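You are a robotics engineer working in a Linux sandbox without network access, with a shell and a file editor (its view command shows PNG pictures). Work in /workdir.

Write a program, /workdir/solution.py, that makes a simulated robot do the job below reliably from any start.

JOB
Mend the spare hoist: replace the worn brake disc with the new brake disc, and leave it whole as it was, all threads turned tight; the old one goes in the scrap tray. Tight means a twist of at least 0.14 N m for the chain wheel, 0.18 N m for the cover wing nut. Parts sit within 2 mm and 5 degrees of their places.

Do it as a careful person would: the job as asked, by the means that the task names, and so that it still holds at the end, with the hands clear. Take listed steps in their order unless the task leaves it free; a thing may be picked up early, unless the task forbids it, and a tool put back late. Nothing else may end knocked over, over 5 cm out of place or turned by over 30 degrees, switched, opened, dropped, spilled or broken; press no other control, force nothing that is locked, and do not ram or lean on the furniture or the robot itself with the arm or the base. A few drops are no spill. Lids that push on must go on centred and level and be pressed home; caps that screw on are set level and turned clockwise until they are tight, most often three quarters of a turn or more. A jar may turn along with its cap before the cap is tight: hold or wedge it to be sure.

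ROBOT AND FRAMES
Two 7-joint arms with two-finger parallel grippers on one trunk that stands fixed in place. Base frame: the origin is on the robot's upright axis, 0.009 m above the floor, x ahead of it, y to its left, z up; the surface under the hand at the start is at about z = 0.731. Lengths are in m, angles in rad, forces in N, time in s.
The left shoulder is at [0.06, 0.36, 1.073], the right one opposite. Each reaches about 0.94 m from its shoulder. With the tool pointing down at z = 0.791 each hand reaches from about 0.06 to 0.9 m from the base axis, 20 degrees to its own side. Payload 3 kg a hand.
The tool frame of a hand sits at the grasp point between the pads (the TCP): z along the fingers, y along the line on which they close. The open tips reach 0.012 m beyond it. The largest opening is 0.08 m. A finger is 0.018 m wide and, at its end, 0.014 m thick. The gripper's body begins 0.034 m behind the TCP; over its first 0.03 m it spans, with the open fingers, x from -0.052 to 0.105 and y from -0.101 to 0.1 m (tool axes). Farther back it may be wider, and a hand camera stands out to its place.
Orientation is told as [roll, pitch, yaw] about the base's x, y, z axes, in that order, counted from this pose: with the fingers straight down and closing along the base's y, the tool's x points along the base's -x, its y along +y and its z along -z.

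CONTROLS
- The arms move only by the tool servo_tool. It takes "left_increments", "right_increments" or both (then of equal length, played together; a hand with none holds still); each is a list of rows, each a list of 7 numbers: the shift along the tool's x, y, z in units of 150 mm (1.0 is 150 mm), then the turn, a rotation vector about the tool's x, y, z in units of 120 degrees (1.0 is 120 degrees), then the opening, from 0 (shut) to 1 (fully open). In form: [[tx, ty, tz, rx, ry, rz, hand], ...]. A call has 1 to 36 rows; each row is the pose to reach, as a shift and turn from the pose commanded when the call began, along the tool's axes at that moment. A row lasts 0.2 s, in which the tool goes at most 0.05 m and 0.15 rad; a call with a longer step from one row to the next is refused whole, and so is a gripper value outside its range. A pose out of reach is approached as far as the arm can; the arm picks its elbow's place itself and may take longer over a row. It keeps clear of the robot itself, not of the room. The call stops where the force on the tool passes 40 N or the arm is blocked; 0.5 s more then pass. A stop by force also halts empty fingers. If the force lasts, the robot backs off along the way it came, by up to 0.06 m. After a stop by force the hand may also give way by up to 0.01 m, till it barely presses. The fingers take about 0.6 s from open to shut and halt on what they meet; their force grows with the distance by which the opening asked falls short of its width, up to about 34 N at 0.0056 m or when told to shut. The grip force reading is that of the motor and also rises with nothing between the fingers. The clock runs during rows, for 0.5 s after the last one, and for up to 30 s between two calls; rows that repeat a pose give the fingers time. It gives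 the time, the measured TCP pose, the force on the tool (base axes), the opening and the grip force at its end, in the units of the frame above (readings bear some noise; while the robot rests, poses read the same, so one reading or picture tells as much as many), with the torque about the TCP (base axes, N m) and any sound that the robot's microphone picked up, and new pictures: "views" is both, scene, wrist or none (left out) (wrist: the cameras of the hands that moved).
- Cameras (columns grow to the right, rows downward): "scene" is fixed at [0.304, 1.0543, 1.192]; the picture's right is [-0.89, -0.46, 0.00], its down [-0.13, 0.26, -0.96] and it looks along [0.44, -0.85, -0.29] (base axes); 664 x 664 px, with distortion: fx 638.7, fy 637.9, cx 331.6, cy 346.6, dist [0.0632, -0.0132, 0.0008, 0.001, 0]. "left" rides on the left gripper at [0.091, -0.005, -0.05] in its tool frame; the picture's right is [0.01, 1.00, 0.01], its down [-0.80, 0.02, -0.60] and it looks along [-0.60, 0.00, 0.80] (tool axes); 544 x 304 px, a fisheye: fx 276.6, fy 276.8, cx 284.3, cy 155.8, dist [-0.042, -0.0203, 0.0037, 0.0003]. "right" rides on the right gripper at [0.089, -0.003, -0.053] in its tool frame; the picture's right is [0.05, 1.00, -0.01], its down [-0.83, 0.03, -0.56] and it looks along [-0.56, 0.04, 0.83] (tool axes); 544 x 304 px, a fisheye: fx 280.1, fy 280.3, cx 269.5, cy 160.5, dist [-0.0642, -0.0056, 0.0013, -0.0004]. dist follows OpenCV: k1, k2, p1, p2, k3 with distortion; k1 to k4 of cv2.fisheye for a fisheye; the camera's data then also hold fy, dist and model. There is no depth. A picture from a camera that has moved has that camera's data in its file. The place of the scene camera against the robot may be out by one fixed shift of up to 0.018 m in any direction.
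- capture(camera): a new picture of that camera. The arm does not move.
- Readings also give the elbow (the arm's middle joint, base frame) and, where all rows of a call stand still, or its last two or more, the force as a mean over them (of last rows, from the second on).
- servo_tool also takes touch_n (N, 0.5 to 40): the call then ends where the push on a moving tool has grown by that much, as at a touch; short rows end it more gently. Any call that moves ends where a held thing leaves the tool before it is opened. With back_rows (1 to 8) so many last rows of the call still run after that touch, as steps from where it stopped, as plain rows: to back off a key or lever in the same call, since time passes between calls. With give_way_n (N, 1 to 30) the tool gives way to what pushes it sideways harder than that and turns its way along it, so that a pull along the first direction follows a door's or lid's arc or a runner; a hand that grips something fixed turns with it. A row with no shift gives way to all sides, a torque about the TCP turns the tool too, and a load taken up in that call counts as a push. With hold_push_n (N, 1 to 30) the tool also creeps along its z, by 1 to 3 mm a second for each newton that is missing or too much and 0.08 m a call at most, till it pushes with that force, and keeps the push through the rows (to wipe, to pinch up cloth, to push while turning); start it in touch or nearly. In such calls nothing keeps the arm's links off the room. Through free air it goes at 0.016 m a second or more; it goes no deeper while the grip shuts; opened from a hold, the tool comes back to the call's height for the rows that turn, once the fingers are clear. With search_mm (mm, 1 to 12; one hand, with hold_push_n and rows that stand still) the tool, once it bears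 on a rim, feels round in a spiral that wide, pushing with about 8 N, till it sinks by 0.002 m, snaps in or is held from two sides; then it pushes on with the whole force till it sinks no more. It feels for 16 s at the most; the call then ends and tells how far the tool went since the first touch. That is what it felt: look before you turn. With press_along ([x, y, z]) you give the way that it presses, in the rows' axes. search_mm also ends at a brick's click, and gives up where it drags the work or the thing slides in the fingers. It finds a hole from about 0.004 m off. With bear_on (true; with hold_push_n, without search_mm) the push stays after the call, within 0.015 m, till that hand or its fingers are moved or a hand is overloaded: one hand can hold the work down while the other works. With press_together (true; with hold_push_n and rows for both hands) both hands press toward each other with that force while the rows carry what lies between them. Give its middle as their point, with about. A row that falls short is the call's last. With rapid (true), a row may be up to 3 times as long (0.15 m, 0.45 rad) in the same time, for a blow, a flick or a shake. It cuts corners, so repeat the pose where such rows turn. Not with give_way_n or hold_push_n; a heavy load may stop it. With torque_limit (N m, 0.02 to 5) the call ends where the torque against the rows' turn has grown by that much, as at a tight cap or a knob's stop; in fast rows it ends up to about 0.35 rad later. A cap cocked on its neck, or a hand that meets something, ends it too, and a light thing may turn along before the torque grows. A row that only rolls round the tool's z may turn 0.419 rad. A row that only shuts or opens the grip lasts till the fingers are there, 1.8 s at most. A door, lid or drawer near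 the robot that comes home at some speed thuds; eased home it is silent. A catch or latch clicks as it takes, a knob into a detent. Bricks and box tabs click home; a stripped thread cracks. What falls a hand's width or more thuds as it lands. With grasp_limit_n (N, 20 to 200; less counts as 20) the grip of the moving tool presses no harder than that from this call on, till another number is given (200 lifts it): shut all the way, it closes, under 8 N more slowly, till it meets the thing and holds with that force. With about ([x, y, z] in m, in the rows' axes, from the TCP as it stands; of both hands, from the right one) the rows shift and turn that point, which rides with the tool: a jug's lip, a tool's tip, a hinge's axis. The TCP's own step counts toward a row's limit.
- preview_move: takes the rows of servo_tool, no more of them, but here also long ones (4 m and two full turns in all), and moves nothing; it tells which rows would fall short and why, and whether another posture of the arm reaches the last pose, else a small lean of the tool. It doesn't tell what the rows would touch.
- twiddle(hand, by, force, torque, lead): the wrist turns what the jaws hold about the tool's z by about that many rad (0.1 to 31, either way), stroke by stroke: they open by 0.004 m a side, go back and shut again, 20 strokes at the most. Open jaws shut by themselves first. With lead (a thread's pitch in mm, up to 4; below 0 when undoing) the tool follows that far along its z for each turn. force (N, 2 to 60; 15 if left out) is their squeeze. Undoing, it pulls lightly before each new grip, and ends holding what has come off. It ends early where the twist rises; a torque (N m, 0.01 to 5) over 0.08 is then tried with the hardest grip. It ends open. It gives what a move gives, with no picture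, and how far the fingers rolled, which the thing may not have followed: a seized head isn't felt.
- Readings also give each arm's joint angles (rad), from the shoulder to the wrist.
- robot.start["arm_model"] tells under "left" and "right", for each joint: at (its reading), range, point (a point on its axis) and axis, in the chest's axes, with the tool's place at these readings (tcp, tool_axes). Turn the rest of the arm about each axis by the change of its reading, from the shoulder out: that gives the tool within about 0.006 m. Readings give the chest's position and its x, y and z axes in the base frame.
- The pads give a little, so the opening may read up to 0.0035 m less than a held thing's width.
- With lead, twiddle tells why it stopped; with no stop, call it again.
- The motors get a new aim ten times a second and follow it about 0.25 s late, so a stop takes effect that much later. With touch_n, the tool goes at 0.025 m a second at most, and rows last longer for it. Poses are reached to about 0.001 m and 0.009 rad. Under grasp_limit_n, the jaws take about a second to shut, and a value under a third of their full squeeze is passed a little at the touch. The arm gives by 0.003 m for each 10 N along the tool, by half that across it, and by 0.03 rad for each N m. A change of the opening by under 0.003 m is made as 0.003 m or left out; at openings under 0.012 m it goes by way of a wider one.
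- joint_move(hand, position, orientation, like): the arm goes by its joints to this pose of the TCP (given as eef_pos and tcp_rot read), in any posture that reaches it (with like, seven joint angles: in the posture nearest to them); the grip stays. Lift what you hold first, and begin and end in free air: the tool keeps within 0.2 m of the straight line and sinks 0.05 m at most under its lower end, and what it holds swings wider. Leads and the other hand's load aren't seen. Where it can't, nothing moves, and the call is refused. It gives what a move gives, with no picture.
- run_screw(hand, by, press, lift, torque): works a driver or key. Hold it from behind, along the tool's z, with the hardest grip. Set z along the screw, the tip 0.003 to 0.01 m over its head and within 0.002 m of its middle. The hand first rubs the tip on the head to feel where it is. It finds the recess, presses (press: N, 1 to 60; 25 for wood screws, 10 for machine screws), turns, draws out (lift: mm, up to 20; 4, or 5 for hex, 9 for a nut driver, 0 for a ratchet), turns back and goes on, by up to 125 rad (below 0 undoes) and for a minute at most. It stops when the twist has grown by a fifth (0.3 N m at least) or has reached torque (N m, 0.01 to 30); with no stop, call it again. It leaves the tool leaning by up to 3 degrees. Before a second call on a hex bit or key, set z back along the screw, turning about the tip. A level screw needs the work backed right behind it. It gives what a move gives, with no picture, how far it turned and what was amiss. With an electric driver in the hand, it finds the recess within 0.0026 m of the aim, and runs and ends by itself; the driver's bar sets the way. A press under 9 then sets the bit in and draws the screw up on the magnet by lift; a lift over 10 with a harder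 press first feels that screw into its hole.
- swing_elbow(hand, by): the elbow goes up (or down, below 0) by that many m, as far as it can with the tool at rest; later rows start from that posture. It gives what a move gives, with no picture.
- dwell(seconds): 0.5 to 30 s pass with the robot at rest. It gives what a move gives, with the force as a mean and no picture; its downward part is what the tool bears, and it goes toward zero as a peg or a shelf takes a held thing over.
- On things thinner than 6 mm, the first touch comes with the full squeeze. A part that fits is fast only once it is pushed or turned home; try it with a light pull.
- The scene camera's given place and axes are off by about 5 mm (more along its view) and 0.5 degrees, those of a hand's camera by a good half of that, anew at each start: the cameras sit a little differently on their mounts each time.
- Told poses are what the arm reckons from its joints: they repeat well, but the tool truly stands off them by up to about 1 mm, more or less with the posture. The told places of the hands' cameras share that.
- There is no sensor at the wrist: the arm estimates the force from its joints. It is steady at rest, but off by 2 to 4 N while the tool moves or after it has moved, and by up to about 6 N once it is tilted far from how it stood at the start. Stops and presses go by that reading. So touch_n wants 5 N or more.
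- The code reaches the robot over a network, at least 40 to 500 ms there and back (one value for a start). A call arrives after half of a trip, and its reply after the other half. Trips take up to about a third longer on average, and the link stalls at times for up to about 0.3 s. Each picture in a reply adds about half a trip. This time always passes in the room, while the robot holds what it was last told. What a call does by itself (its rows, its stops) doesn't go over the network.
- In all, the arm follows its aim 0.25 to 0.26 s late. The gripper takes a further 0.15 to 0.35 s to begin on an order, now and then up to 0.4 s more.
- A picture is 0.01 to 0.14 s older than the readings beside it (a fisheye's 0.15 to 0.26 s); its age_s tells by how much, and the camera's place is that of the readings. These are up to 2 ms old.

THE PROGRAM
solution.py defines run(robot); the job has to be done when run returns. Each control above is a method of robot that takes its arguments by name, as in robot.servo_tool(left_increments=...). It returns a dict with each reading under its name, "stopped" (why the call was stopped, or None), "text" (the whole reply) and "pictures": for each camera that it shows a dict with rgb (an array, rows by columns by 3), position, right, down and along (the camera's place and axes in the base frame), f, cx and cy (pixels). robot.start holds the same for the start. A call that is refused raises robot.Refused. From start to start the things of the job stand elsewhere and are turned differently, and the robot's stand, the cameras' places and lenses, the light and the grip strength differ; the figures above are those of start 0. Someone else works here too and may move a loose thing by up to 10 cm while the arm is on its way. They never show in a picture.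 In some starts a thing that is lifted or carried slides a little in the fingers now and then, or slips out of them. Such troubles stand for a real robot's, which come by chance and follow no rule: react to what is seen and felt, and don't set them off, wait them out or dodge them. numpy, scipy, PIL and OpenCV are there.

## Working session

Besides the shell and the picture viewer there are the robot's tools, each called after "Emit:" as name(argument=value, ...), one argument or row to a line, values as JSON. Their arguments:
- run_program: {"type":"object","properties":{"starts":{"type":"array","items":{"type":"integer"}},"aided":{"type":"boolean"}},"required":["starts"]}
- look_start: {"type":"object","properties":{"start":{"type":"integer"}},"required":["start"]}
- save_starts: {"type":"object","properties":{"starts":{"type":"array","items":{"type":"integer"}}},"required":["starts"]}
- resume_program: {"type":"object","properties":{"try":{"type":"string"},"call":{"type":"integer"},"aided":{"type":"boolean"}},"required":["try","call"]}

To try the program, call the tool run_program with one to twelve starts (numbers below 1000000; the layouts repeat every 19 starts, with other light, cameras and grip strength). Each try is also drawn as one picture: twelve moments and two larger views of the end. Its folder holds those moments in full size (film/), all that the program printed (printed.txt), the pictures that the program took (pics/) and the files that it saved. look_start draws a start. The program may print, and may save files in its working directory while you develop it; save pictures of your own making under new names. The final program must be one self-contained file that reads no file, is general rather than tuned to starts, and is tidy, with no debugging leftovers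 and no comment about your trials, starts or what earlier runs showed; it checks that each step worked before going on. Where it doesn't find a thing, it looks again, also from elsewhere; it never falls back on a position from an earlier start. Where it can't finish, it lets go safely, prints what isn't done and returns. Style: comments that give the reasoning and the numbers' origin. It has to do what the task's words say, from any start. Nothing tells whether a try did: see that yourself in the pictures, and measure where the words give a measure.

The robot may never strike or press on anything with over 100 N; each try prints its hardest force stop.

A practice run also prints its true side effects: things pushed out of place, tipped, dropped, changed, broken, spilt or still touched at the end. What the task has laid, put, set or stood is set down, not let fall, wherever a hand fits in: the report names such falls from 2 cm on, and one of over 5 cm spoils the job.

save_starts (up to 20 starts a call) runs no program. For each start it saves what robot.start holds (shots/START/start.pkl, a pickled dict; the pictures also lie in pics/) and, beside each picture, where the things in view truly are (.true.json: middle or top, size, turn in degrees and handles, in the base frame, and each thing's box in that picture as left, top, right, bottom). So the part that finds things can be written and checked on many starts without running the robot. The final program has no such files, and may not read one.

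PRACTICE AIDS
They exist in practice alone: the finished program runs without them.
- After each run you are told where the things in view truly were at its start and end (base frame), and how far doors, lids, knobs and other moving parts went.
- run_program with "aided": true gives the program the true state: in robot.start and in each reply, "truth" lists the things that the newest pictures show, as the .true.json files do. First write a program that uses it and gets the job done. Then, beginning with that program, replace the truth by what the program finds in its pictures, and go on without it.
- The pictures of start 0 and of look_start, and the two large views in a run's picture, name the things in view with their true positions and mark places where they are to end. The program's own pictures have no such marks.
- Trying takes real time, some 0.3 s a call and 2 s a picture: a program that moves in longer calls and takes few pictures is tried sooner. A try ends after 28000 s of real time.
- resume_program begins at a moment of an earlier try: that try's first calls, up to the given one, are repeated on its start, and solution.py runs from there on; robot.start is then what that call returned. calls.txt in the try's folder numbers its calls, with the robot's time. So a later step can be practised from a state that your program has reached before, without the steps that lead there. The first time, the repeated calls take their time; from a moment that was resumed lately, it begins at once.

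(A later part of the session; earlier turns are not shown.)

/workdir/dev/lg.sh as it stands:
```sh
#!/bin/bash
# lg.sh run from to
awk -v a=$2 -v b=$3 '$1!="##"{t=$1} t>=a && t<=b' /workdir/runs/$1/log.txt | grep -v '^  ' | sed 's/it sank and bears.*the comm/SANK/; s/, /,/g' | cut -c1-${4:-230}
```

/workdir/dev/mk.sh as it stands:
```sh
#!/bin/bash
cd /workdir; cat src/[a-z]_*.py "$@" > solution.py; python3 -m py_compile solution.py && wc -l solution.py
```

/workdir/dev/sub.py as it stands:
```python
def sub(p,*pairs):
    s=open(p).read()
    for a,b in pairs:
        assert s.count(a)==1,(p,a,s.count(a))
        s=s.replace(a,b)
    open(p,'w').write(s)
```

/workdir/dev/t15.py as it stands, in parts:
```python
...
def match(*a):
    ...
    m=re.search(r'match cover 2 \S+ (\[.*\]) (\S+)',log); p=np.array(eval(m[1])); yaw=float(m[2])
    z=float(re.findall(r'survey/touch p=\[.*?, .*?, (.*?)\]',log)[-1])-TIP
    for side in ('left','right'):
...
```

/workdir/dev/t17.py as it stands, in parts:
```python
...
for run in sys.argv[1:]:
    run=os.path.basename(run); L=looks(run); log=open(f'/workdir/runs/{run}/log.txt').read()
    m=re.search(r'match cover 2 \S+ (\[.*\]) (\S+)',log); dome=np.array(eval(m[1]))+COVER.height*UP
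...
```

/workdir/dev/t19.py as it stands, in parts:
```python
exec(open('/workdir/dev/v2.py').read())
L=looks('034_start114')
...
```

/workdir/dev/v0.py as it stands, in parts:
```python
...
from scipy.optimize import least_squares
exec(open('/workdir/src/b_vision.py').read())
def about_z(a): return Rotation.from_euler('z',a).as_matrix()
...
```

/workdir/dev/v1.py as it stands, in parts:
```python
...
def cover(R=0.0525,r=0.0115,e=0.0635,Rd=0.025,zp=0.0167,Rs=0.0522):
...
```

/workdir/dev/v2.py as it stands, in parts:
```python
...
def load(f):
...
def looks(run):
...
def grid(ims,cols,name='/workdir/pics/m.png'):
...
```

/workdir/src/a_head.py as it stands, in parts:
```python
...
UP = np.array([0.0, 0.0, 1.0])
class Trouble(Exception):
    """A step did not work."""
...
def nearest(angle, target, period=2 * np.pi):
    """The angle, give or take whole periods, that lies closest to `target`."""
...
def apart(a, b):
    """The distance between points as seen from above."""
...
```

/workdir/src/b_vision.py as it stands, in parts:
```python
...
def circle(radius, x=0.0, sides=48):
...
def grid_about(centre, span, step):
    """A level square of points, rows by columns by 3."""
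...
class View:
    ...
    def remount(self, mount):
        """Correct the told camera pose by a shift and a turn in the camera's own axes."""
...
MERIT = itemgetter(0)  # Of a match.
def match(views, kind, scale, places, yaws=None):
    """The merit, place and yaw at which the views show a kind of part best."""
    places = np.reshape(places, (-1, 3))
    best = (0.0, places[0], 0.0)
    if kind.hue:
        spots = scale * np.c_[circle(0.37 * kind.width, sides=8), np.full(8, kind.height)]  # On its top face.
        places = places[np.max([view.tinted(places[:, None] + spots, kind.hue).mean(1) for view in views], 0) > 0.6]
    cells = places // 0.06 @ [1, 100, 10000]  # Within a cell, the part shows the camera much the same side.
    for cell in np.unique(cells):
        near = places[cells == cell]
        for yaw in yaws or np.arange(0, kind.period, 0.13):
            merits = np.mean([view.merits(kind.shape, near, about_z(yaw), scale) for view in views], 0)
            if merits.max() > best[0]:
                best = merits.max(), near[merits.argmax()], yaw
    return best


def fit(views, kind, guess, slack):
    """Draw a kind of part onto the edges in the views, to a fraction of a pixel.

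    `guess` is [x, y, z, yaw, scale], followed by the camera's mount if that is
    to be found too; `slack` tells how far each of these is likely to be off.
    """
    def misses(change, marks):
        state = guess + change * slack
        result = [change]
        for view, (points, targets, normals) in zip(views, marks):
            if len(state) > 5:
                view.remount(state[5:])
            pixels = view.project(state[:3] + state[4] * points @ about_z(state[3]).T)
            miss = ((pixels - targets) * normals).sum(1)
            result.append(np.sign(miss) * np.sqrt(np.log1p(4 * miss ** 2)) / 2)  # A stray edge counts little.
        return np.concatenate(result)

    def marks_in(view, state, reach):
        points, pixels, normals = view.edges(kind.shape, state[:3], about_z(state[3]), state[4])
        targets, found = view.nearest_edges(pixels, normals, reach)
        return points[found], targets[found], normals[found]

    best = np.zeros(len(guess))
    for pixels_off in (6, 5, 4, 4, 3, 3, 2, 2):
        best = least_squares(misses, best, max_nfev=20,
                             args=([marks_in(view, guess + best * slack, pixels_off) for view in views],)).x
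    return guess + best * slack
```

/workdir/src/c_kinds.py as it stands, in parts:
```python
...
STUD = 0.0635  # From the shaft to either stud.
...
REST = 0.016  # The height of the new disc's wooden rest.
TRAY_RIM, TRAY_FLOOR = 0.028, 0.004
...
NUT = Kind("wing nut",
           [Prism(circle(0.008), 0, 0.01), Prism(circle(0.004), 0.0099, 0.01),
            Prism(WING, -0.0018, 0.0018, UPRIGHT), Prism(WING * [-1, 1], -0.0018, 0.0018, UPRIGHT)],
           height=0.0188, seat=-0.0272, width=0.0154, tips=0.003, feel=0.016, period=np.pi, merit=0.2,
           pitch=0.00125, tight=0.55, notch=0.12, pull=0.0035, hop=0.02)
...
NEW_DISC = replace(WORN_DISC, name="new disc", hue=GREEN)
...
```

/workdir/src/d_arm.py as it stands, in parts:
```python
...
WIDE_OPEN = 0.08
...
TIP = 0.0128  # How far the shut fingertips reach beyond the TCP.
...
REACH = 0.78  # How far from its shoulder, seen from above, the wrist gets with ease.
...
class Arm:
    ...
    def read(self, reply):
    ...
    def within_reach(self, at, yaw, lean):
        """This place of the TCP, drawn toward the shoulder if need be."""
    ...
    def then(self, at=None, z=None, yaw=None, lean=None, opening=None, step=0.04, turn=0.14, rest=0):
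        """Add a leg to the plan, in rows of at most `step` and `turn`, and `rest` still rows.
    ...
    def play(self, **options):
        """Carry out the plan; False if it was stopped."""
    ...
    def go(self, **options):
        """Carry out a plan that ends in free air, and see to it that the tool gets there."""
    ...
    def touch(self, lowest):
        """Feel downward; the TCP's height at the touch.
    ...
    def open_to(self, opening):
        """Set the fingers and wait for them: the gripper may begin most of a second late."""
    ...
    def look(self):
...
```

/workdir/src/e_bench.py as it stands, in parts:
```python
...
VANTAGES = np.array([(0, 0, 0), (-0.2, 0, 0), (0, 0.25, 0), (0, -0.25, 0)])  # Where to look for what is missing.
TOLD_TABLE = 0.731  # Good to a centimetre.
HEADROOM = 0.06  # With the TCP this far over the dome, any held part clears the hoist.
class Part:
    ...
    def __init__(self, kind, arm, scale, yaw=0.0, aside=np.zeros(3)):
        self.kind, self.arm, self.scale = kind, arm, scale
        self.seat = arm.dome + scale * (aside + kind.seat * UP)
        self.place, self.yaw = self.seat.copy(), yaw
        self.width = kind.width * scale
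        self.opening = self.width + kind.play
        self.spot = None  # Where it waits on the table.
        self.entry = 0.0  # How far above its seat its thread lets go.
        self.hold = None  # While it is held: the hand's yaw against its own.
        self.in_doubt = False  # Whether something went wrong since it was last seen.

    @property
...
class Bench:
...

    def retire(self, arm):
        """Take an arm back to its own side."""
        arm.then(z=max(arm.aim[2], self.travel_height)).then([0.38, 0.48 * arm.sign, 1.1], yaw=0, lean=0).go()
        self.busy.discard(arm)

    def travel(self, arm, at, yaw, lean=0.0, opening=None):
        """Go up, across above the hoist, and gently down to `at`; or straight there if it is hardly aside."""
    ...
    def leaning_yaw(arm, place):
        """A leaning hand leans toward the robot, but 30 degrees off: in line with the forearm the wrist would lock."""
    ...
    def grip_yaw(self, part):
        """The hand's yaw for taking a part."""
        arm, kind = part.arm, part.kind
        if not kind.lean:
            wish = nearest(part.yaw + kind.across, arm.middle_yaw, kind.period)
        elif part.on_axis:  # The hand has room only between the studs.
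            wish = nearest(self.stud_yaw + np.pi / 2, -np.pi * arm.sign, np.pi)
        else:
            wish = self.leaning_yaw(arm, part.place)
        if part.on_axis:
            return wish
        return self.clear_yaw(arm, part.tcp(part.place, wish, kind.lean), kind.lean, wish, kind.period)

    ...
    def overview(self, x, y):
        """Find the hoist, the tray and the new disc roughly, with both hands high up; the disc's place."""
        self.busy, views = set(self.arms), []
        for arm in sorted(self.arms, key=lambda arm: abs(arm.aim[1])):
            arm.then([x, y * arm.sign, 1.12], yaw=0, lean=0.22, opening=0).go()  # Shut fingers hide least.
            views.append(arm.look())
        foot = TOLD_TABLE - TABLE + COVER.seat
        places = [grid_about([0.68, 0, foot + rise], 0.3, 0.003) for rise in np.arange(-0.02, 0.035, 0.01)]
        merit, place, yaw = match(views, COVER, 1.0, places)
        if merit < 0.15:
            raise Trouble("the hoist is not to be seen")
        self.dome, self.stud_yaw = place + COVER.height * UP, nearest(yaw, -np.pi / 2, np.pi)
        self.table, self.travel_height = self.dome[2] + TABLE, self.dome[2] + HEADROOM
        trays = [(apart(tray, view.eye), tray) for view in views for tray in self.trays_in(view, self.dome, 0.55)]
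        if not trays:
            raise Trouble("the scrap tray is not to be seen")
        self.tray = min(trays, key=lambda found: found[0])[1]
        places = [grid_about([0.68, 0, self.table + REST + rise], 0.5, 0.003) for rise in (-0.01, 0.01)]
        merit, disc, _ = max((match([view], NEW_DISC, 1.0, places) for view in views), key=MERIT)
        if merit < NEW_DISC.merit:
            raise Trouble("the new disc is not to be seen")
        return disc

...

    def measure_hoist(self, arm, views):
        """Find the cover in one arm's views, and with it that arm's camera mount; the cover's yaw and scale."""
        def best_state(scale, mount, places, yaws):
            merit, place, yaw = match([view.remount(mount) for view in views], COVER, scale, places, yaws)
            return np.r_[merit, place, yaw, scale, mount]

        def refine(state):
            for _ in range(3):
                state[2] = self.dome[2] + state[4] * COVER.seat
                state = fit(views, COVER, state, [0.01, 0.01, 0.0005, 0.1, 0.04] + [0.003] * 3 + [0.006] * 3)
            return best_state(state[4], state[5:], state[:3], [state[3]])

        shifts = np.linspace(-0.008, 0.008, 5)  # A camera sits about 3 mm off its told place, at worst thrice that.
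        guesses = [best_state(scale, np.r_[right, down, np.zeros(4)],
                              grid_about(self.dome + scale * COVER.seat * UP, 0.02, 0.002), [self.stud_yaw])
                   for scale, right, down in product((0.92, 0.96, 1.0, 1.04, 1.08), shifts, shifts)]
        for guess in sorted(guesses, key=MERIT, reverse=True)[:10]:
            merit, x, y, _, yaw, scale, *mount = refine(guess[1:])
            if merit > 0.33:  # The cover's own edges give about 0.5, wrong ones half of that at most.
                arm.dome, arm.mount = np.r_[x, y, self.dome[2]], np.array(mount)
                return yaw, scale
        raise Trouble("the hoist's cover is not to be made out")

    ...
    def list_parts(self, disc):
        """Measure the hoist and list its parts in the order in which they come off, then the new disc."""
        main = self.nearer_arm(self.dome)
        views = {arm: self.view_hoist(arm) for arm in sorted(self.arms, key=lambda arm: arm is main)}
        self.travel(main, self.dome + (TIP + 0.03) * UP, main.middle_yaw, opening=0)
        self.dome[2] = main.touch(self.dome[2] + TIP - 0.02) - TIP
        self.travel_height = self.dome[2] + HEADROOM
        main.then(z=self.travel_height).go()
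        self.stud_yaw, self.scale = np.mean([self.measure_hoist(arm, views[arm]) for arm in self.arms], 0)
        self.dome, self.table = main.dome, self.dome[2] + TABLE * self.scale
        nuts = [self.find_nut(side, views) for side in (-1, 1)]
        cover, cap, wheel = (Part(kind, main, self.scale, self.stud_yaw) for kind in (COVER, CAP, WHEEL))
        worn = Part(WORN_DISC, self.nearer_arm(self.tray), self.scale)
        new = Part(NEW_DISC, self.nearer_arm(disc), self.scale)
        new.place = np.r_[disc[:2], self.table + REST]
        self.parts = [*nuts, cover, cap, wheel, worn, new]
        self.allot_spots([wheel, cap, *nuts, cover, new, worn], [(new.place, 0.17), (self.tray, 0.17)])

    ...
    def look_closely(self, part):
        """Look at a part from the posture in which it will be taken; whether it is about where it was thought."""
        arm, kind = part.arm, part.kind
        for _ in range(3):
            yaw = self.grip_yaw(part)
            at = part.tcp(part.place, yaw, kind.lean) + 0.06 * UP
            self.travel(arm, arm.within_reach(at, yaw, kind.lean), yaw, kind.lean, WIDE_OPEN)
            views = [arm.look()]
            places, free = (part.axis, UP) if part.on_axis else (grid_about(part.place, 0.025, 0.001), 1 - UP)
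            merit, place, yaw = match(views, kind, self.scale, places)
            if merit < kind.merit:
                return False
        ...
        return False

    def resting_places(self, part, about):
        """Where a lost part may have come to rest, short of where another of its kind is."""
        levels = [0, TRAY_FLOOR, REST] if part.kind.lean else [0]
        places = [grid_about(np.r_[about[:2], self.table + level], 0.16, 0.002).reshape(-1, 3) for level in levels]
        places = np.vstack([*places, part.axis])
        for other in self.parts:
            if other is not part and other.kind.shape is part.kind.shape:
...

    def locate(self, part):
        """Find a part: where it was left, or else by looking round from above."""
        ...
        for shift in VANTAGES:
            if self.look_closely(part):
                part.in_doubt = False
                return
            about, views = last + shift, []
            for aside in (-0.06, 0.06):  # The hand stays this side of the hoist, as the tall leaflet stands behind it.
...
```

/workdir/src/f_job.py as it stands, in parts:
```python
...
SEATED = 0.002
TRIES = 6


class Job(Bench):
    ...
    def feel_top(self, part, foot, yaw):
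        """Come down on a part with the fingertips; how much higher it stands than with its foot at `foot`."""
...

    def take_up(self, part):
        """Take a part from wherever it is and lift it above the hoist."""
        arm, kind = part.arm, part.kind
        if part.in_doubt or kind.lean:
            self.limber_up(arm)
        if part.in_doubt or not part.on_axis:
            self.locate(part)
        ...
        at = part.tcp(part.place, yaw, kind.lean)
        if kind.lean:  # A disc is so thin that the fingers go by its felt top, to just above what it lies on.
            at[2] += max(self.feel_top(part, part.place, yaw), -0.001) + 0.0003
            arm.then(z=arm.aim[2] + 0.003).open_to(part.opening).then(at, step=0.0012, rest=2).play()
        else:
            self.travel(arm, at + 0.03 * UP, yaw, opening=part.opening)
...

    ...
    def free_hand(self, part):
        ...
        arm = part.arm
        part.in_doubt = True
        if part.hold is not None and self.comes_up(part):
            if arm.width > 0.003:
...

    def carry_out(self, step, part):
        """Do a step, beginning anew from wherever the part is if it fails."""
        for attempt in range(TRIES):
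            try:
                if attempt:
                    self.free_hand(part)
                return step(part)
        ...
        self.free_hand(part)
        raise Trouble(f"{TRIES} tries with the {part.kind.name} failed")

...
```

View /workdir/pics/m.png

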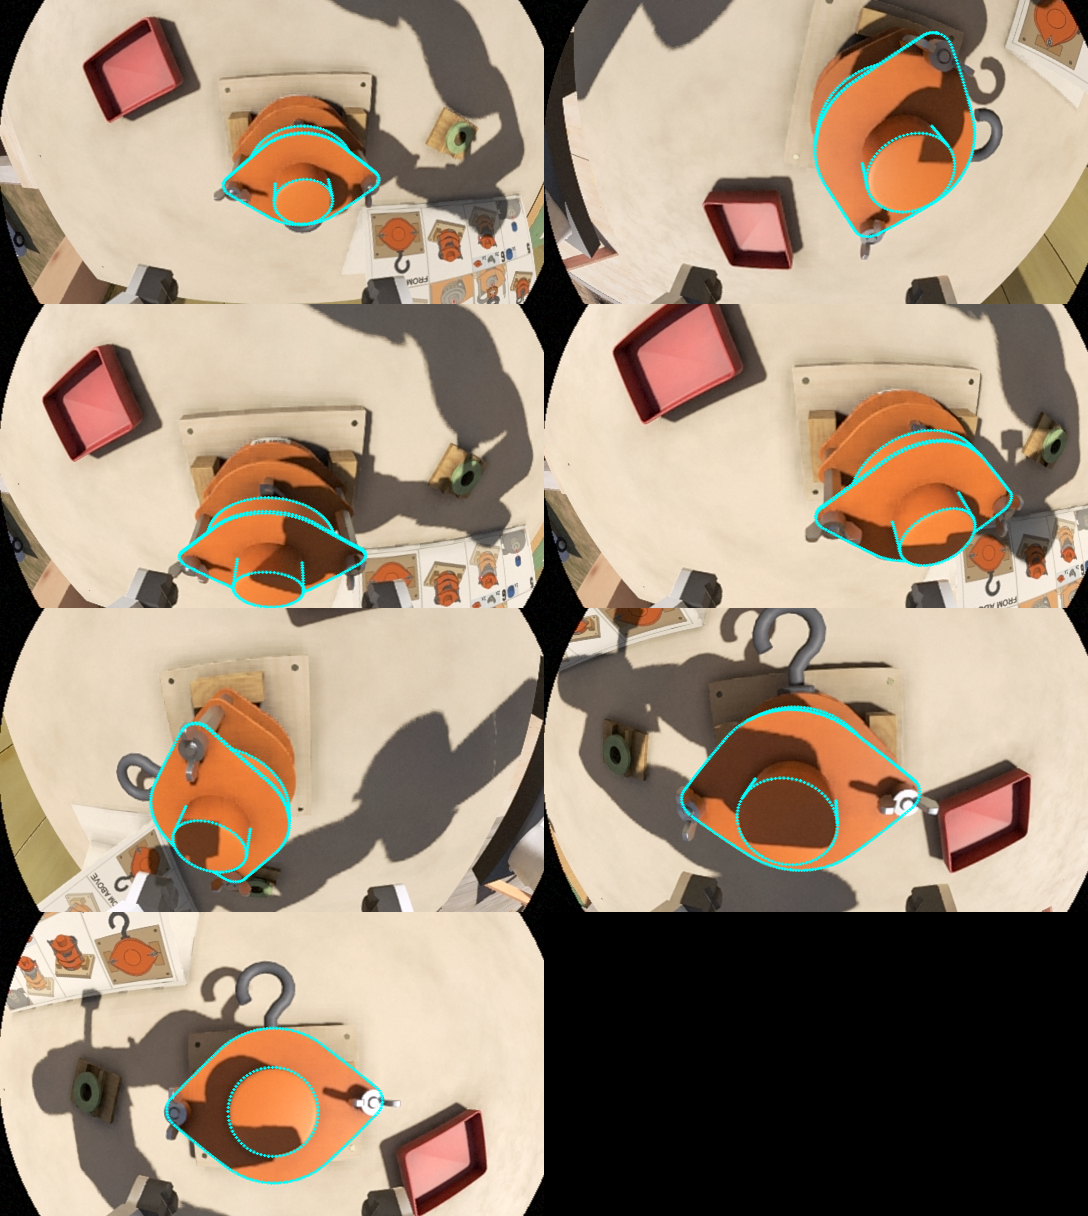

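```bash
cd /workdir && python3 - <<'E'
import sys; sys.path.insert(0,'dev')
from sub import sub
sub('src/b_vision.py',
('''    def misses(change, marks):
        state = guess + change * slack
        result = [change]
        for view, (points, targets, normals) in zip(views, marks):
            if len(state) > 5:
                view.remount(state[5:])
''','''    def assume(change):
        state = guess + change * slack
        if len(state) > 5:
            for view in views:
                view.remount(state[5:])
        return state

    def misses(change, marks):
        state, result = assume(change), [change]
        for view, (points, targets, normals) in zip(views, marks):
'''),
('''        best = least_squares(misses, best, max_nfev=20,
                             args=([marks_in(view, guess + best * slack, pixels_off) for view in views],)).x
    return guess + best * slack
''','''        edges = [marks_in(view, assume(best), pixels_off) for view in views]
        best = least_squares(misses, best, max_nfev=20, args=(edges,)).x
    return assume(best)
'''))
E
export OMP_NUM_THREADS=1 OPENBLAS_NUM_THREADS=1
sed -i 's|survey/touch p=|(?:survey\|list_parts)/touch p=|' dev/t15.py
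(python3 dev/t15.py 1 1 runs/034_start1[01]* > /tmp/a.txt 2>&1 &  python3 dev/t15.py 2 1 runs/034_start12* runs/032_start15 > /tmp/b.txt 2>&1; wait); cat /tmp/a.txt /tmp/b.txt | sed 's/mount \[[^]]*\]//'
```

```text
034_start109 l err [-0.57  0.54] yaw 0.6 s 0.996  [0.46] 6s
034_start109 r err [-0.46  0.06] yaw 0.4 s 0.992  [0.5] 6s
034_start114 l err [-0.15  0.11] yaw 0.4 s 0.998  [0.52] 7s
034_start114 r err [-0.65 -0.02] yaw 0.7 s 1.000  [0.53] 6s
034_start115 l err [-0.09 -0.01] yaw -0.4 s 0.999  [0.49] 7s
034_start115 r err [-0.53  0.08] yaw -0.2 s 0.995  [0.52] 7s
034_start116 l err [-0.28  0.31] yaw -0.3 s 0.997  [0.45] 7s
034_start116 r err [-0.51  0.3 ] yaw -0.3 s 0.999  [0.49] 6s
034_start117 l err [-0.51  0.32] yaw -0.4 s 0.997  [0.52] 5s
034_start117 r err [-0.52 -0.31] yaw -0.2 s 0.996  [0.51] 6s
034_start118 l err [-0.56  0.19] yaw -0.0 s 1.002  [0.46] 7s
034_start118 r err [-0.39  0.01] yaw -0.2 s 0.999  [0.48] 7s
034_start119 l err [-0.25  1.  ] yaw -0.4 s 0.995  [0.49] 6s
034_start119 r err [-0.41 -0.08] yaw -0.2 s 0.994  [0.49] 6s
034_start120 l err [-0.91 -0.1 ] yaw -0.2 s 0.995  [0.5] 7s
034_start120 r err [-1.42  1.01] yaw 0.2 s 0.991  [0.54] 7s
034_start121 l err [-0.32 -0.19] yaw 0.1 s 0.996  [0.45] 5s
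034_start121 r err [0.09 0.09] yaw 0.1 s 0.992  [0.47] 6s
034_start122 l err [ 0.07 -0.26] yaw -0.4 s 0.999  [0.48] 7s
034_start122 r err [-0.   -0.48] yaw -0.7 s 0.998  [0.49] 6s
034_start123 l err [-0.57 -0.34] yaw 0.2 s 0.999  [0.44] 6s
034_start123 r err [-0.51 -0.58] yaw 0.3 s 0.996  [0.53] 5s
034_start127 l err [ 0.68 -0.81] yaw -0.5 s 0.998  [0.48] 5s
034_start127 r err [ 0.42 -0.56] yaw -0.4 s 0.997  [0.51] 5s
032_start15 l err [-0.45 -0.22] yaw 0.2 s 0.993  [0.47] 6s
032_start15 r err [ 0.41 -1.41] yaw 0.2 s 0.993  [0.51] 5s
```

```bash
cd /workdir && dev/tw.py 0 034_start109 034_start115 034_start122 034_start127; dev/lg.sh 034_start120 1160 1215 170 | grep -E '##|shut'; grep -E 'list_parts/touch' runs/034_start117/log.txt | cut -c1-150;  dev/lg.sh 034_start117 228 240 170
```

```text
034_start109
   -159/None w377 -36/None w374 +-38/None w374 [0.37-0.18] -55/None w364 +-57/None w367 [0.56-0.21] -59/None w369 +-61/None w372 [0.33-0.10] -62/None w372 +-65/None w374 [0.31-0.07] -66/None w377 +-68/None w377 [0.23-0.05] -69/None w377 +-72/None w377 [0.14-0.11] -85/None w364 +-87/None w367 [0.57-0.11]
034_start115
   -61/None w34 -82/None w34 +-84/None w34 [0.09--0.06] -88/None w34 +-90/None w34 [0.18-0.10] -93/None w34 +-95/None w345 [0.35--0.14]
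034_start122
   -61/None w344 -97/None w344 +-100/None w344 [-0.08--0.11] -111/None w344 +-114/None w344 [0.23--0.04] -118/None w344 +-121/None w348 [0.41--0.06]
034_start127
   -61/None w35 -93/None w35 +-95/None w35 [0.20-0.01] -101/None w35 +-103/None w35 [0.45-0.08]
## look 28
## match wing nut 1 0.3537 [0.5148,-0.2642,0.7321] 2.73
## fit wing nut [0.5148,-0.2638,0.7321,2.7378,1.0329]
1176 R screw_on/take_up/shut p=[0.5146,-0.2634,0.7481] r=[0.0,0.0,2.74] F=[-0.8,0.1,1.9] Tz=0.01 w=0.0/23 j=[0.4,-0.8,0.3,-2.0]   
## TROUBLE screw_on/take_up/shut the fingers did not close on it squarely
## look 29
## match wing nut 1 0.0326 [0.5088,-0.2628,0.7321] 2.21
## look 30
114 R survey/list_parts/touch p=[0.7254, -0.0963, 0.91] r=[0.0, 0.002, 1.201] F=[0.3, 0.3, 3.2] Tz=0.08 w=0.0/29 j=[0.4, -0.3, 1.0, -0.7] TOUCH  
115 R survey/list_parts/touch p=[0.7254, -0.0962, 0.91] r=[0.0, 0.002, 1.201] F=[0.1, 0.2, 3.7] Tz=0.09 w=0.0/30 j=[0.4, -0.3, 1.0, -0.7] TOUCH  
231 R put_aside/set_down/travel/creep p=[0.5362,-0.2055,0.7825] r=[-0.004,0.0,2.77] F=[-0.5,0.2,2.3] Tz=-0.01 w=0.0146/38 j=[0.6,-0.7,0.4,-1.9]   
236 R put_aside/set_down/touch p=[0.5363,-0.206,0.7579] r=[-0.003,0.0,2.772] F=[-1.0,0.2,2.3] Tz=0.04 w=0.0146/38 j=[0.5,-0.8,0.4,-1.9] the force on the tool passed its l
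238 R put_aside/set_down/touch p=[0.5363,-0.206,0.7579] r=[-0.004,0.0,2.77] F=[-1.1,-0.1,2.2] Tz=0.03 w=0.0146/38 j=[0.5,-0.8,0.4,-1.9] TOUCH  
239 R put_aside/set_down/let_go/open_to p=[0.5362,-0.206,0.7579] r=[-0.004,0.0,2.77] F=[-1.2,-0.2,2.2] Tz=0.03 w=0.0286/0 j=[0.5,-0.8,0.4,-1.9]   
```

```bash
cd /workdir && python3 - <<'E'
import glob,re
for d in sorted(glob.glob('runs/03[34]*')):
    L=open(d+'/log.txt').read().split('\n'); buf=[]; out=[]
    for l in L:
        if l and l[0]!='#' and re.search(r'(feel_top|list_parts)/(touch|travel/creep) ',l):
            z=eval(re.search(r'p=(\[.*?\])',l)[1])[2]; F=eval(re.search(r'F=(\[.*?\])',l)[1])[2]
            if 'creep' in l: buf=[]; F0=F
            else: buf.append('%.1f(%.0f)'%(1000*z%100,F-F0))
        if l.startswith('## survey'): out.append('dome '+' '.join(buf))
        if l.startswith('## feel'):
            v=float(l.split(' entry')[0].split()[-1])
            if 'cover' in l or (v<-0.75): out.append(l.split(' entry')[0][8:]+': '+' '.join(buf))
    print(d[5:],' | '.join(out))
E
```

```text
033_start10 dome 27.2(1) 27.2(0) | cover 0.1: 27.3(0) 27.3(0)
033_start14 dome 25.2(0) 25.2(-0) | cover 0.1: 25.3(-2) 25.3(-1)
033_start15 dome 16.8(-1) 16.8(-1) | cover 0.4: 17.2(0) 17.2(0) | wing nut -1.0: 7.1(-1) 7.1(-0)
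033_start17 dome 12.9(1) 12.9(0) | cover 0.1: 13.0(2) 13.0(2)
033_start2 dome 1.8(-2) 1.6(-1) | cover 0.0: 1.6(1) 1.6(1)
033_start5 dome 9.6(1) 9.6(0) | cover 0.5: 10.1(1) 10.1(1)
034_start109 dome 25.3(1) 25.3(0) | cover 0.3: 25.6(2) 25.6(2)
034_start114 dome 1.9(0) 1.8(0) | worn disc -1.0: 50.8(-0) 50.8(-0) | cover 0.0: 1.8(0) 1.8(0)
034_start115 dome 9.4(2) 9.4(2) | worn disc -1.1: 59.1(1) 59.1(0) | cover 0.1: 9.5(-0) 9.5(-1) | wing nut -0.9: 0.4(-1) 0.4(-1)
034_start116 dome 2.2(1) 2.2(2)
034_start117 dome 10.0(2) 10.0(2) | cover 1.1: 11.1(1) 11.1(1)
034_start118 dome 8.9(-1) 8.9(-2) | cover 0.0: 8.9(1) 8.9(1)
034_start119 dome 10.5(2) 10.5(2) | new disc -1.0: 78.3(0) 78.3(-1) | cover -0.1: 10.4(2) 10.4(2)
034_start120 dome 11.2(-0) 11.2(0) | cover 0.1: 11.3(2) 11.3(2) | wing nut -1.0: 1.5(0) 1.5(-0)
034_start121 dome 10.5(1) 10.5(0) | cover -0.2: 10.3(2) 10.3(2)
034_start122 dome 2.9(2) 2.9(3) | cover 0.1: 3.0(2) 3.0(2)
034_start123 dome 0.1(0) 0.1(0) | cover 0.0: 0.1(0) 0.1(1)
034_start127 dome 10.7(1) 10.7(1) | new disc -1.1: 74.9(2) 74.9(2) | cover -0.5: 10.2(-0) 10.2(1)
```

```bash
cd /workdir && python3 - <<'E'
import sys; sys.path.insert(0,'dev')
from sub import sub
sub('src/e_bench.py',
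("reverse=True)[:10]","reverse=True)[:5]"),
('''        merit, disc, _ = max((match([view], NEW_DISC, 1.0, places) for view in views), key=MERIT)
        if merit < NEW_DISC.merit:
''','''        merit, disc, _ = max((match([view], NEW_DISC, 1.0, self.reachable(places)) for view in views), key=MERIT)
        if merit < 0.15:
'''),
('''    def retire(self, arm):
''','''    def reachable(self, places):
        """Those places that a hand gets to. The parts pictured on the upright leaflet seem to lie beyond them."""
        places = np.reshape(places, (-1, 3))
        return places[np.min([apart(places, arm.shoulder) for arm in self.arms], 0) < REACH + 0.1]

    def retire(self, arm):
'''),
('''        self.travel(main, self.dome + (TIP + 0.03) * UP, main.middle_yaw, opening=0)
        self.dome[2] = main.touch(self.dome[2] + TIP - 0.02) - TIP
        self.travel_height = self.dome[2] + HEADROOM
        main.then(z=self.travel_height).go()
''','''        self.feel_dome(main)
'''),
('''    def measure_hoist(self, arm, views):
''','''    def feel_dome(self, arm):
        """All heights count from the dome's top, so it is felt at three spots."""
        self.travel(arm, self.dome + (TIP + 0.03) * UP, arm.middle_yaw, opening=0)
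        heights = []
        for aside in circle(0.004, sides=3):
            arm.then(self.dome[:2] + aside).go()
            heights.append(arm.touch(self.dome[2] + TIP - 0.02))
            arm.then(z=heights[-1] + 0.012)
        self.dome[2] = np.median(heights) - TIP
        self.travel_height = self.dome[2] + HEADROOM
        arm.then(z=self.travel_height).go()

    def measure_hoist(self, arm, views):
'''),
('''        self.parts = [*nuts, cover, cap, wheel, worn, new]
''','''        self.locate(new)
        self.parts = [*nuts, cover, cap, wheel, worn, new]
'''),
('''        self.in_doubt = False  # Whether something went wrong since it was last seen.
''','''        self.setbacks = 0  # How often the present step has failed.
'''),
('''        arm, kind = part.arm, part.kind
        if not kind.lean:
            wish = nearest(part.yaw + kind.across, arm.middle_yaw, kind.period)
        elif part.on_axis:  # The hand has room only between the studs.
            wish = nearest(self.stud_yaw + np.pi / 2, -np.pi * arm.sign, np.pi)
        else:
            wish = self.leaning_yaw(arm, part.place)
        if part.on_axis:
            return wish
        return self.clear_yaw''','''        arm, kind = part.arm, part.kind
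        if part.on_axis and kind.lean:  # The hand has room only between the studs.
            return nearest(self.stud_yaw + np.pi / 2, -np.pi * arm.sign, np.pi)
        if part.on_axis:
            return nearest(part.yaw + kind.across, arm.middle_yaw, kind.period)
        easiest = self.leaning_yaw(arm, part.place) if kind.lean else arm.middle_yaw
        wish = nearest(part.yaw + kind.across, easiest + VEERS[part.setbacks] * arm.sign, kind.period)
        return self.clear_yaw'''),
('''TOLD_TABLE =''','''VEERS = 0, 0, 0.8, -0.8, 1.6, -1.6  # Each further try comes from another side, in case something is in the way.
TOLD_TABLE ='''),
('''        places = [grid_about(np.r_[about[:2], self.table + level], 0.16, 0.002).reshape(-1, 3) for level in levels]
        places = np.vstack([*places, part.axis])
''','''        places = [grid_about(np.r_[about[:2], self.table + level], 0.16, 0.002) for level in levels]
        places = np.vstack([self.reachable(places), part.axis])
'''),
('''            if self.look_closely(part):
                part.in_doubt = False
                return
''','''            if self.look_closely(part):
                return
'''),
)
sub('src/f_job.py',
("if part.in_doubt or kind.lean:","if part.setbacks or kind.lean:"),
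("if part.in_doubt or not part.on_axis:","if part.setbacks or not part.on_axis:"),
("        part.in_doubt = True\n",""),
("TRIES = 6\n",""),
('''        for attempt in range(TRIES):
            try:
                if attempt:
''','''        for attempt in range(len(VEERS)):
            part.setbacks = attempt
            try:
                if attempt:
'''),
('''f"{TRIES} tries with the {part.kind.name} failed"''','''f"every try with the {part.kind.name} failed"'''),
)
E
cat > dev/drop1.py <<'E'

# emulated drops on the axis
_tu=Job.take_up; _dropped=set()
def _take_up(self,part):
    was=part.on_axis
    _tu(self,part)
    if was and id(part) not in _dropped and part.kind is not NUT or (part is self.parts[1] and id(part) not in _dropped and self.dome[1]<0):
        _dropped.add(id(part)); part.arm.open_to(part.opening+0.005).open_to(0); part.arm.then(rest=3).play()
        raise Trouble("EMULATED DROP")
Job.take_up=_take_up
_st=Job.steps
Job.steps=lambda self:_st(self)[:6]
E
dev/mk.sh dev/log2.py dev/drop1.py
```

```text
1114 solution.py
```

Emit:
run_program(
  starts=[116,3,11,7],
  aided=true,
)

```text
start 116: the program ran to its end; ended at 850 s after 371 calls; force stops 0; side effects: none; picture: runs/035_start116/film.png
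truly, at the start (base frame, m): bronze backing ring middle [0.704, 0.059, 0.82], turned -89.0 degrees; ratchet middle [0.704, 0.059, 0.827], turned -89.0 degrees; new brake disc middle [0.734, 0.224, 0.752], turned -74.0 degrees; hoist cover middle [0.704, 0.059, 0.869], turned -89.0 degrees; chain wheel middle [0.704, 0.059, 0.854], turned -89.0 degrees; cover wing nut middle [0.703, 0.121, 0.873], turned -95.0 degrees; cover wing nut middle [0.705, -0.003, 0.873], turned -41.0 degrees; worn brake disc middle [0.704, 0.059, 0.834], turned -89.0 degrees; hoist scrap top [0.594, -0.226, 0.737], turned -107.0 degrees; scrap tray middle [0.594, -0.226, 0.748], turned -107.0 degrees; disc rest middle [0.731, 0.224, 0.741], turned -72.0 degrees; hoist leaflet middle [0.9, 0.217, 0.859], turned -81.0 degrees
truly, at the end (base frame, m): bronze backing ring middle [0.704, 0.059, 0.82], turned -89.0 degrees; ratchet middle [0.704, 0.059, 0.827], turned -89.0 degrees; new brake disc middle [0.734, 0.224, 0.752], turned -74.0 degrees; hoist cover middle [0.515, 0.309, 0.754], turned -90.0 degrees; chain wheel middle [0.513, 0.059, 0.75], turned -179.0 degrees; shaft cap middle [0.514, 0.168, 0.74], turned -101.0 degrees; cover wing nut middle [0.514, -0.051, 0.742], turned 19.0 degrees; cover wing nut middle [0.423, -0.011, 0.742], turned -21.0 degrees; worn brake disc middle [0.594, -0.225, 0.74], turned -107.0 degrees; hoist scrap top [0.594, -0.226, 0.737], turned -107.0 degrees
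Trouble with the cover: EMULATED DROP.
Trouble with the shaft cap: EMULATED DROP.
Trouble with the chain wheel: EMULATED DROP.
Trouble with the worn disc: EMULATED DROP.
The hoist is mended.

start 3: the program ran to its end; ended at 1283 s after 570 calls; force stops 0; side effects: hoist disc worn was dropped, not set down; picture: runs/035_start3/film.png
truly, at the start (base frame, m): bronze backing ring middle [0.727, -0.095, 0.829], turned -94.0 degrees; ratchet middle [0.727, -0.095, 0.836], turned -94.0 degrees; new brake disc middle [0.703, 0.089, 0.761], turned 80.0 degrees; hoist cover middle [0.727, -0.095, 0.877], turned -94.0 degrees; chain wheel middle [0.727, -0.095, 0.863], turned -94.0 degrees; cover wing nut middle [0.731, -0.034, 0.883], turned 132.0 degrees; cover wing nut middle [0.722, -0.157, 0.881], turned -94.0 degrees; worn brake disc middle [0.727, -0.095, 0.843], turned -94.0 degrees; hoist scrap top [0.85, -0.327, 0.747], turned -98.0 degrees; disc rest middle [0.703, 0.089, 0.751], turned -100.0 degrees
truly, at the end (base frame, m): bronze backing ring middle [0.727, -0.095, 0.829], turned -94.0 degrees; ratchet middle [0.727, -0.095, 0.836], turned -94.0 degrees; new brake disc middle [0.708, 0.064, 0.775], turned 38.0 degrees; hoist cover middle [0.497, 0.155, 0.764], turned -95.0 degrees; chain wheel middle [0.538, -0.096, 0.759], turned -6.0 degrees; shaft cap middle [0.537, 0.015, 0.75], turned -93.0 degrees; cover wing nut middle [0.536, -0.206, 0.752], turned -22.0 degrees; cover wing nut middle [0.537, -0.295, 0.752], turned -25.0 degrees; worn brake disc middle [0.727, -0.095, 0.843], turned -94.0 degrees; hoist scrap top [0.85, -0.327, 0.747], turned -98.0 degrees
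Trouble with the wing nut: EMULATED DROP.
Trouble with the cover: EMULATED DROP.
Trouble with the shaft cap: EMULATED DROP.
Trouble with the chain wheel: EMULATED DROP.
Trouble with the worn disc: EMULATED DROP.
Trouble with the worn disc: it is not to be seen.
Trouble with the worn disc: it is not to be seen.
Trouble with the worn disc: the right hand cannot reach [0.703 0.089 0.776].
Trouble with the worn disc: the right hand met something on its way.
Trouble with the worn disc: the right hand met something on its way.
Stopped: every try with the worn disc failed. Not done: scrap the worn disc.

start 11: the program ran to its end; ended at 573 s after 276 calls; force stops 0; side effects: none; picture: runs/035_start11/film.png
truly, at the start (base frame, m): bronze backing ring middle [0.653, -0.028, 0.831], turned -92.0 degrees; ratchet middle [0.653, -0.028, 0.838], turned -92.0 degrees; new brake disc middle [0.609, 0.228, 0.763], turned 86.0 degrees; hoist cover middle [0.653, -0.028, 0.88], turned -92.0 degrees; chain wheel middle [0.653, -0.028, 0.865], turned -92.0 degrees; cover wing nut middle [0.655, 0.034, 0.884], turned 16.0 degrees; cover wing nut middle [0.651, -0.09, 0.885], turned -84.0 degrees; worn brake disc middle [0.653, -0.028, 0.846], turned -92.0 degrees; hoist scrap top [0.562, -0.351, 0.747], turned -128.0 degrees; scrap tray middle [0.562, -0.351, 0.757], turned -128.0 degrees; disc rest middle [0.612, 0.227, 0.752], turned -94.0 degrees
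truly, at the end (base frame, m): bronze backing ring middle [0.653, -0.028, 0.831], turned -92.0 degrees; ratchet middle [0.653, -0.028, 0.838], turned -92.0 degrees; new brake disc middle [0.609, 0.228, 0.763], turned 86.0 degrees; hoist cover middle [0.653, -0.029, 0.88], turned -92.0 degrees; chain wheel middle [0.653, -0.028, 0.865], turned -92.0 degrees; cover wing nut middle [0.463, 0.082, 0.753], turned -162.0 degrees; cover wing nut middle [0.633, -0.065, 0.882], turned 61.0 degrees; worn brake disc middle [0.653, -0.028, 0.846], turned -92.0 degrees; hoist scrap top [0.562, -0.351, 0.747], turned -128.0 degrees; scrap tray middle [0.562, -0.351, 0.757], turned -128.0 degrees
Trouble with the wing nut: EMULATED DROP.
Trouble with the wing nut: the right hand met something on its way.
Trouble with the wing nut: the right hand met something on its way.
Trouble with the wing nut: the right hand met something on its way.
Trouble with the wing nut: the right hand met something on its way.
Trouble with the wing nut: the right hand met something on its way.
Stopped: every try with the wing nut failed. Not done: put aside the wing nut, put aside the cover, put aside the shaft cap, put aside the chain wheel, scrap the worn disc.

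start 7: the program ran to its end; ended at 970 s after 465 calls; force stops 0; side effects: hoist disc worn was dropped, not set down; picture: runs/035_start7/film.png
truly, at the start (base frame, m): bronze backing ring middle [0.655, 0.084, 0.829], turned -92.0 degrees; ratchet middle [0.655, 0.084, 0.836], turned -92.0 degrees; new brake disc middle [0.529, 0.291, 0.761], turned 62.0 degrees; hoist cover middle [0.655, 0.084, 0.877], turned -92.0 degrees; chain wheel middle [0.655, 0.084, 0.863], turned -92.0 degrees; cover wing nut middle [0.657, 0.146, 0.881], turned 58.0 degrees; cover wing nut middle [0.653, 0.022, 0.881], turned 139.0 degrees; worn brake disc middle [0.655, 0.084, 0.843], turned -92.0 degrees; hoist scrap top [0.674, -0.287, 0.745], turned -101.0 degrees; disc rest middle [0.532, 0.287, 0.75], turned -103.0 degrees; scrap tray middle [0.674, -0.287, 0.755], turned -101.0 degrees
truly, at the end (base frame, m): bronze backing ring middle [0.655, 0.084, 0.829], turned -92.0 degrees; ratchet middle [0.655, 0.084, 0.836], turned -92.0 degrees; new brake disc middle [0.675, -0.287, 0.748], turned 18.0 degrees; hoist cover middle [0.365, 0.343, 0.762], turned -91.0 degrees; chain wheel middle [0.465, 0.084, 0.758], turned 2.0 degrees; shaft cap middle [0.464, -0.025, 0.748], turned -92.0 degrees; cover wing nut middle [0.396, 0.173, 0.75], turned 24.0 degrees; cover wing nut middle [0.464, -0.117, 0.75], turned 26.0 degrees; worn brake disc middle [0.65, 0.085, 0.846], turned -93.0 degrees; hoist scrap top [0.674, -0.287, 0.745], turned -101.0 degrees; disc rest middle [0.532, 0.287, 0.75], turned -103.0 degrees
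Trouble with the cover: EMULATED DROP.
Trouble with the shaft cap: EMULATED DROP.
Trouble with the chain wheel: EMULATED DROP.
Trouble with the worn disc: EMULATED DROP.
The hoist is mended.
```

```bash
cd /workdir && for r in 116 3 7 11; do echo == $r; grep -A14 EMULATED runs/035_start$r/log.txt | grep -E '## (match|fit)' | cut -c1-90; done; python3 - <<'E'
exec(open('/workdir/dev/v2.py').read())
import re
ims=[]
for r in (116,3,7,11):
    run='035_start%d'%r; L=looks(run); log=open(f'/workdir/runs/{run}/log.txt').read()
    ks=[int(k) for k in re.findall(r'## look (\d+)',log[log.rindex('EMULATED'):])]
    k=ks[0] if r!=11 else ks[-1]
    ims.append((255*(load(L[k]['file'])['rgb']/255.)**0.7).astype(np.uint8))
grid(ims,2)
E
```

```text
== 116
## match cover 1 0.4382 [0.7038, 0.0592, 0.8473] 1.56
## fit cover [0.7038, 0.0592, 0.8469, 1.5906, 0.9711]
## match shaft cap 1 0.5235 [0.7038, 0.0592, 0.8716] 0.0
## fit shaft cap [0.7038, 0.0592, 0.8713, 0.0021, 0.9711]
## match chain wheel 1 0.5564 [0.7038, 0.0592, 0.8471] 0.0
## fit chain wheel [0.7038, 0.0592, 0.8462, 0.0099, 0.9711]
## match worn disc 1 0.2998 [0.7034, 0.0593, 0.8312] 0.0
## fit worn disc [0.7034, 0.0593, 0.8324, -0.0013, 0.9711]
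== 3
## match wing nut 1 0.3311 [0.7221, -0.1566, 0.8776] 2.73
## fit wing nut [0.7221, -0.1566, 0.877, 2.6818, 0.9675]
## match cover 1 0.4235 [0.7266, -0.0951, 0.8558] 1.56
## fit cover [0.7266, -0.0951, 0.8557, 1.5019, 0.9675]
## match shaft cap 1 0.4033 [0.7266, -0.0951, 0.879] 0.0
## fit shaft cap [0.7266, -0.0951, 0.8796, 0.0073, 0.9675]
## match chain wheel 1 0.509 [0.7266, -0.0951, 0.8557] 0.0
## fit chain wheel [0.7266, -0.0951, 0.8555, 0.0187, 0.9675]
## match worn disc 1 0.2483 [0.7266, -0.0951, 0.8409] 0.0
== 7
## match cover 1 0.4341 [0.6551, 0.0839, 0.8556] 1.56
## fit cover [0.6551, 0.0839, 0.8554, 1.5372, 0.9712]
## match shaft cap 1 0.3773 [0.6551, 0.0839, 0.8809] 0.0
## fit shaft cap [0.6551, 0.0839, 0.8802, -0.0338, 0.9712]
## match chain wheel 1 0.5372 [0.6551, 0.0839, 0.8574] 0.0
## fit chain wheel [0.6551, 0.0839, 0.8563, -0.0086, 0.9712]
## match worn disc 1 0.2258 [0.6554, 0.0837, 0.8585] 0.0
== 11
## match wing nut 1 0.102 [0.6511, -0.0905, 0.8768] 2.21
```

View /workdir/pics/m.png

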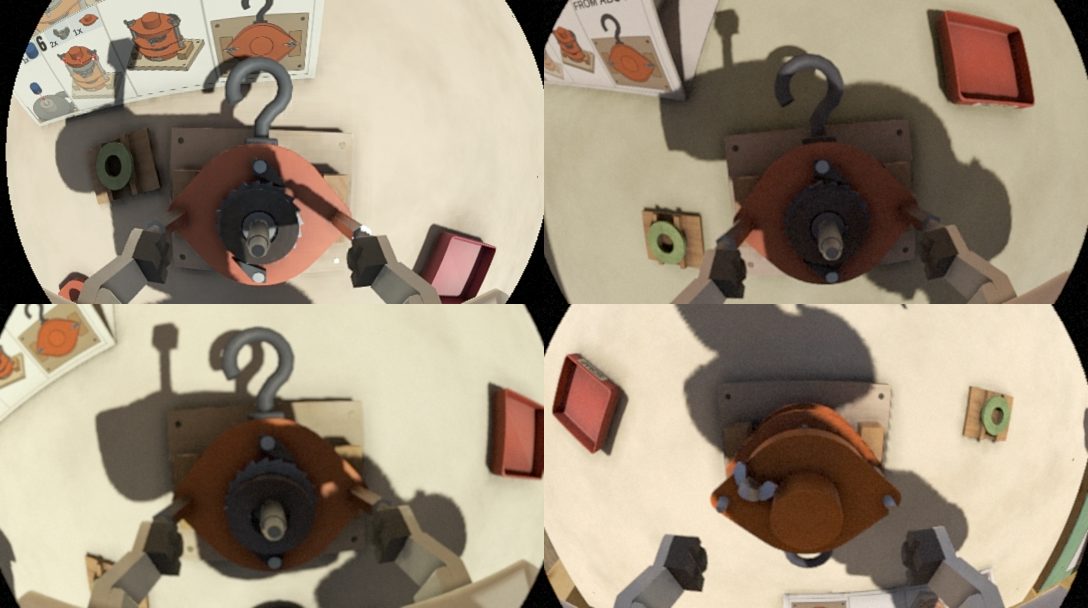

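```bash
cd /workdir && python3 - <<'E'
import sys; sys.path.insert(0,'dev')
from sub import sub
s=open('src/e_bench.py').read()
a=s.index("    def resting_places(self"); b=s.index("    def locate(self, part)")
s=s[:a]+'''    def vacant(self, part, places):
        """Those places at which a part would not overlap its twin: the other nut, or the other disc."""
        places = np.reshape(places, (-1, 3))
        for other in self.parts:
            if other is not part and other.kind.shape is part.kind.shape:
                places = places[apart(places, other.place) > 0.8 * part.width]
        return places

    def resting_places(self, part, about):
        """Where a lost part may have come to rest: round about, on its shaft or stud, or, a nut, on the cover."""
        levels = [0, TRAY_FLOOR, REST] if part.kind.lean else [0]
        around = self.reachable([grid_about(np.r_[about[:2], self.table + level], 0.16, 0.002) for level in levels])
        places = [around[apart(around, self.dome) > 0.09], part.axis]
        if part.kind is NUT:
            flange = grid_about(np.r_[self.dome[:2], part.seat[2]], STUD, 0.002)
            places.append(flange[abs(apart(flange, self.dome) - 0.045) < 0.012])
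        return self.vacant(part, np.vstack(places))

'''+s[b:]
open('src/e_bench.py','w').write(s)
sub('src/e_bench.py',
("merit, place, yaw = match(views, kind, self.scale, places)","merit, place, yaw = match(views, kind, self.scale, self.vacant(part, places))"))
sub('src/f_job.py',
('''        if part.setbacks or not part.on_axis:
            self.locate(part)
''','''        if not part.on_axis or (part.setbacks and not kind.lean):  # On the dark ratchet a disc is felt, not seen.
            self.locate(part)
'''),
('''        if kind.lean:  # A disc is so thin that the fingers go by its felt top, to just above what it lies on.
            at[2] += max(self.feel_top(part, part.place, yaw), -0.001) + 0.0003
            arm.then(z=arm.aim[2] + 0.003).open_to(part.opening).then(at, step=0.0012, rest=2).play()
''','''        if kind.lean:
            self.straddle_disc(part, at, yaw)
'''),
('''    def take_up(self, part):
''','''    def straddle_disc(self, disc, at, yaw):
        """A disc is so thin that the fingers go by its felt top, to just above what it lies on."""
        arm, rise = disc.arm, self.feel_top(disc, disc.place, yaw)
        if disc.on_axis and disc.place[2] + rise < disc.seat[2] - 0.004:  # That was the bare ratchet.
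            disc.place = np.r_[self.dome[:2] - [0.12, 0], self.table]
            raise Trouble("it is not on the shaft")
        arm.then(z=arm.aim[2] + 0.003).open_to(disc.opening)
        arm.then(at + (max(rise, -0.001) + 0.0003) * UP, step=0.0012, rest=2).play()

    def take_up(self, part):
'''))
E
grep -n "def feel_top" -A8 src/f_job.py
```

```text
28:    def feel_top(self, part, foot, yaw):
29-        """Come down on a part with the fingertips; how much higher it stands than with its foot at `foot`."""
30-        arm, kind = part.arm, part.kind
31-        top = part.tcp(foot + (kind.height - kind.tips) * self.scale * UP, yaw, kind.lean)
32-        self.travel(arm, top + 0.012 * UP, yaw, kind.lean, kind.feel * self.scale)
33-        return arm.touch(top[2] - 0.005) - top[2]
34-
35-    @staticmethod
36-    def comes_up(part):
```

```bash
cd /workdir && python3 - <<'E'
import sys; sys.path.insert(0,'dev')
from sub import sub
s=open('src/e_bench.py').read()
a=s.index("    def locate(self, part)")
s=s[:a]+'''    def look_round(self, part, about):
        """Look for a part from above, in two pictures; whether anything there is like it."""
        arm, views = part.arm, []
        for aside in (-0.06, 0.06):  # The hand stays this side of the hoist, as the tall leaflet stands behind it.
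            at = np.r_[min(about[0], self.dome[0]) - 0.03, about[1] + aside, self.travel_height + 0.02]
            self.travel(arm, arm.within_reach(at, 0, 0.25), 0, 0.25, WIDE_OPEN)
            views.append(arm.look())
        merit, part.place, yaw = match(views, part.kind, self.scale, self.resting_places(part, about))
        part.yaw = nearest(yaw, part.yaw, part.kind.period)
        return merit > 0.1

    def locate(self, part):
        """Find a part: where it was left, or else round about."""
        last = part.place
        if self.look_closely(part):
            return
        for shift in VANTAGES:
            if self.look_round(part, last + shift) and self.look_closely(part):
                return
        part.place = last
        raise Trouble(f"the {part.kind.name} is not to be seen")


'''
open('src/e_bench.py','w').write(s)
sub('src/b_vision.py',("best = (0.0, places[0], 0.0)","best = (0.0, np.zeros(3), 0.0)"))
E
dev/mk.sh dev/log2.py; awk 'length>120{print FILENAME": "FNR": "length}' src/*.py
```

```text
1124 solution.py
```

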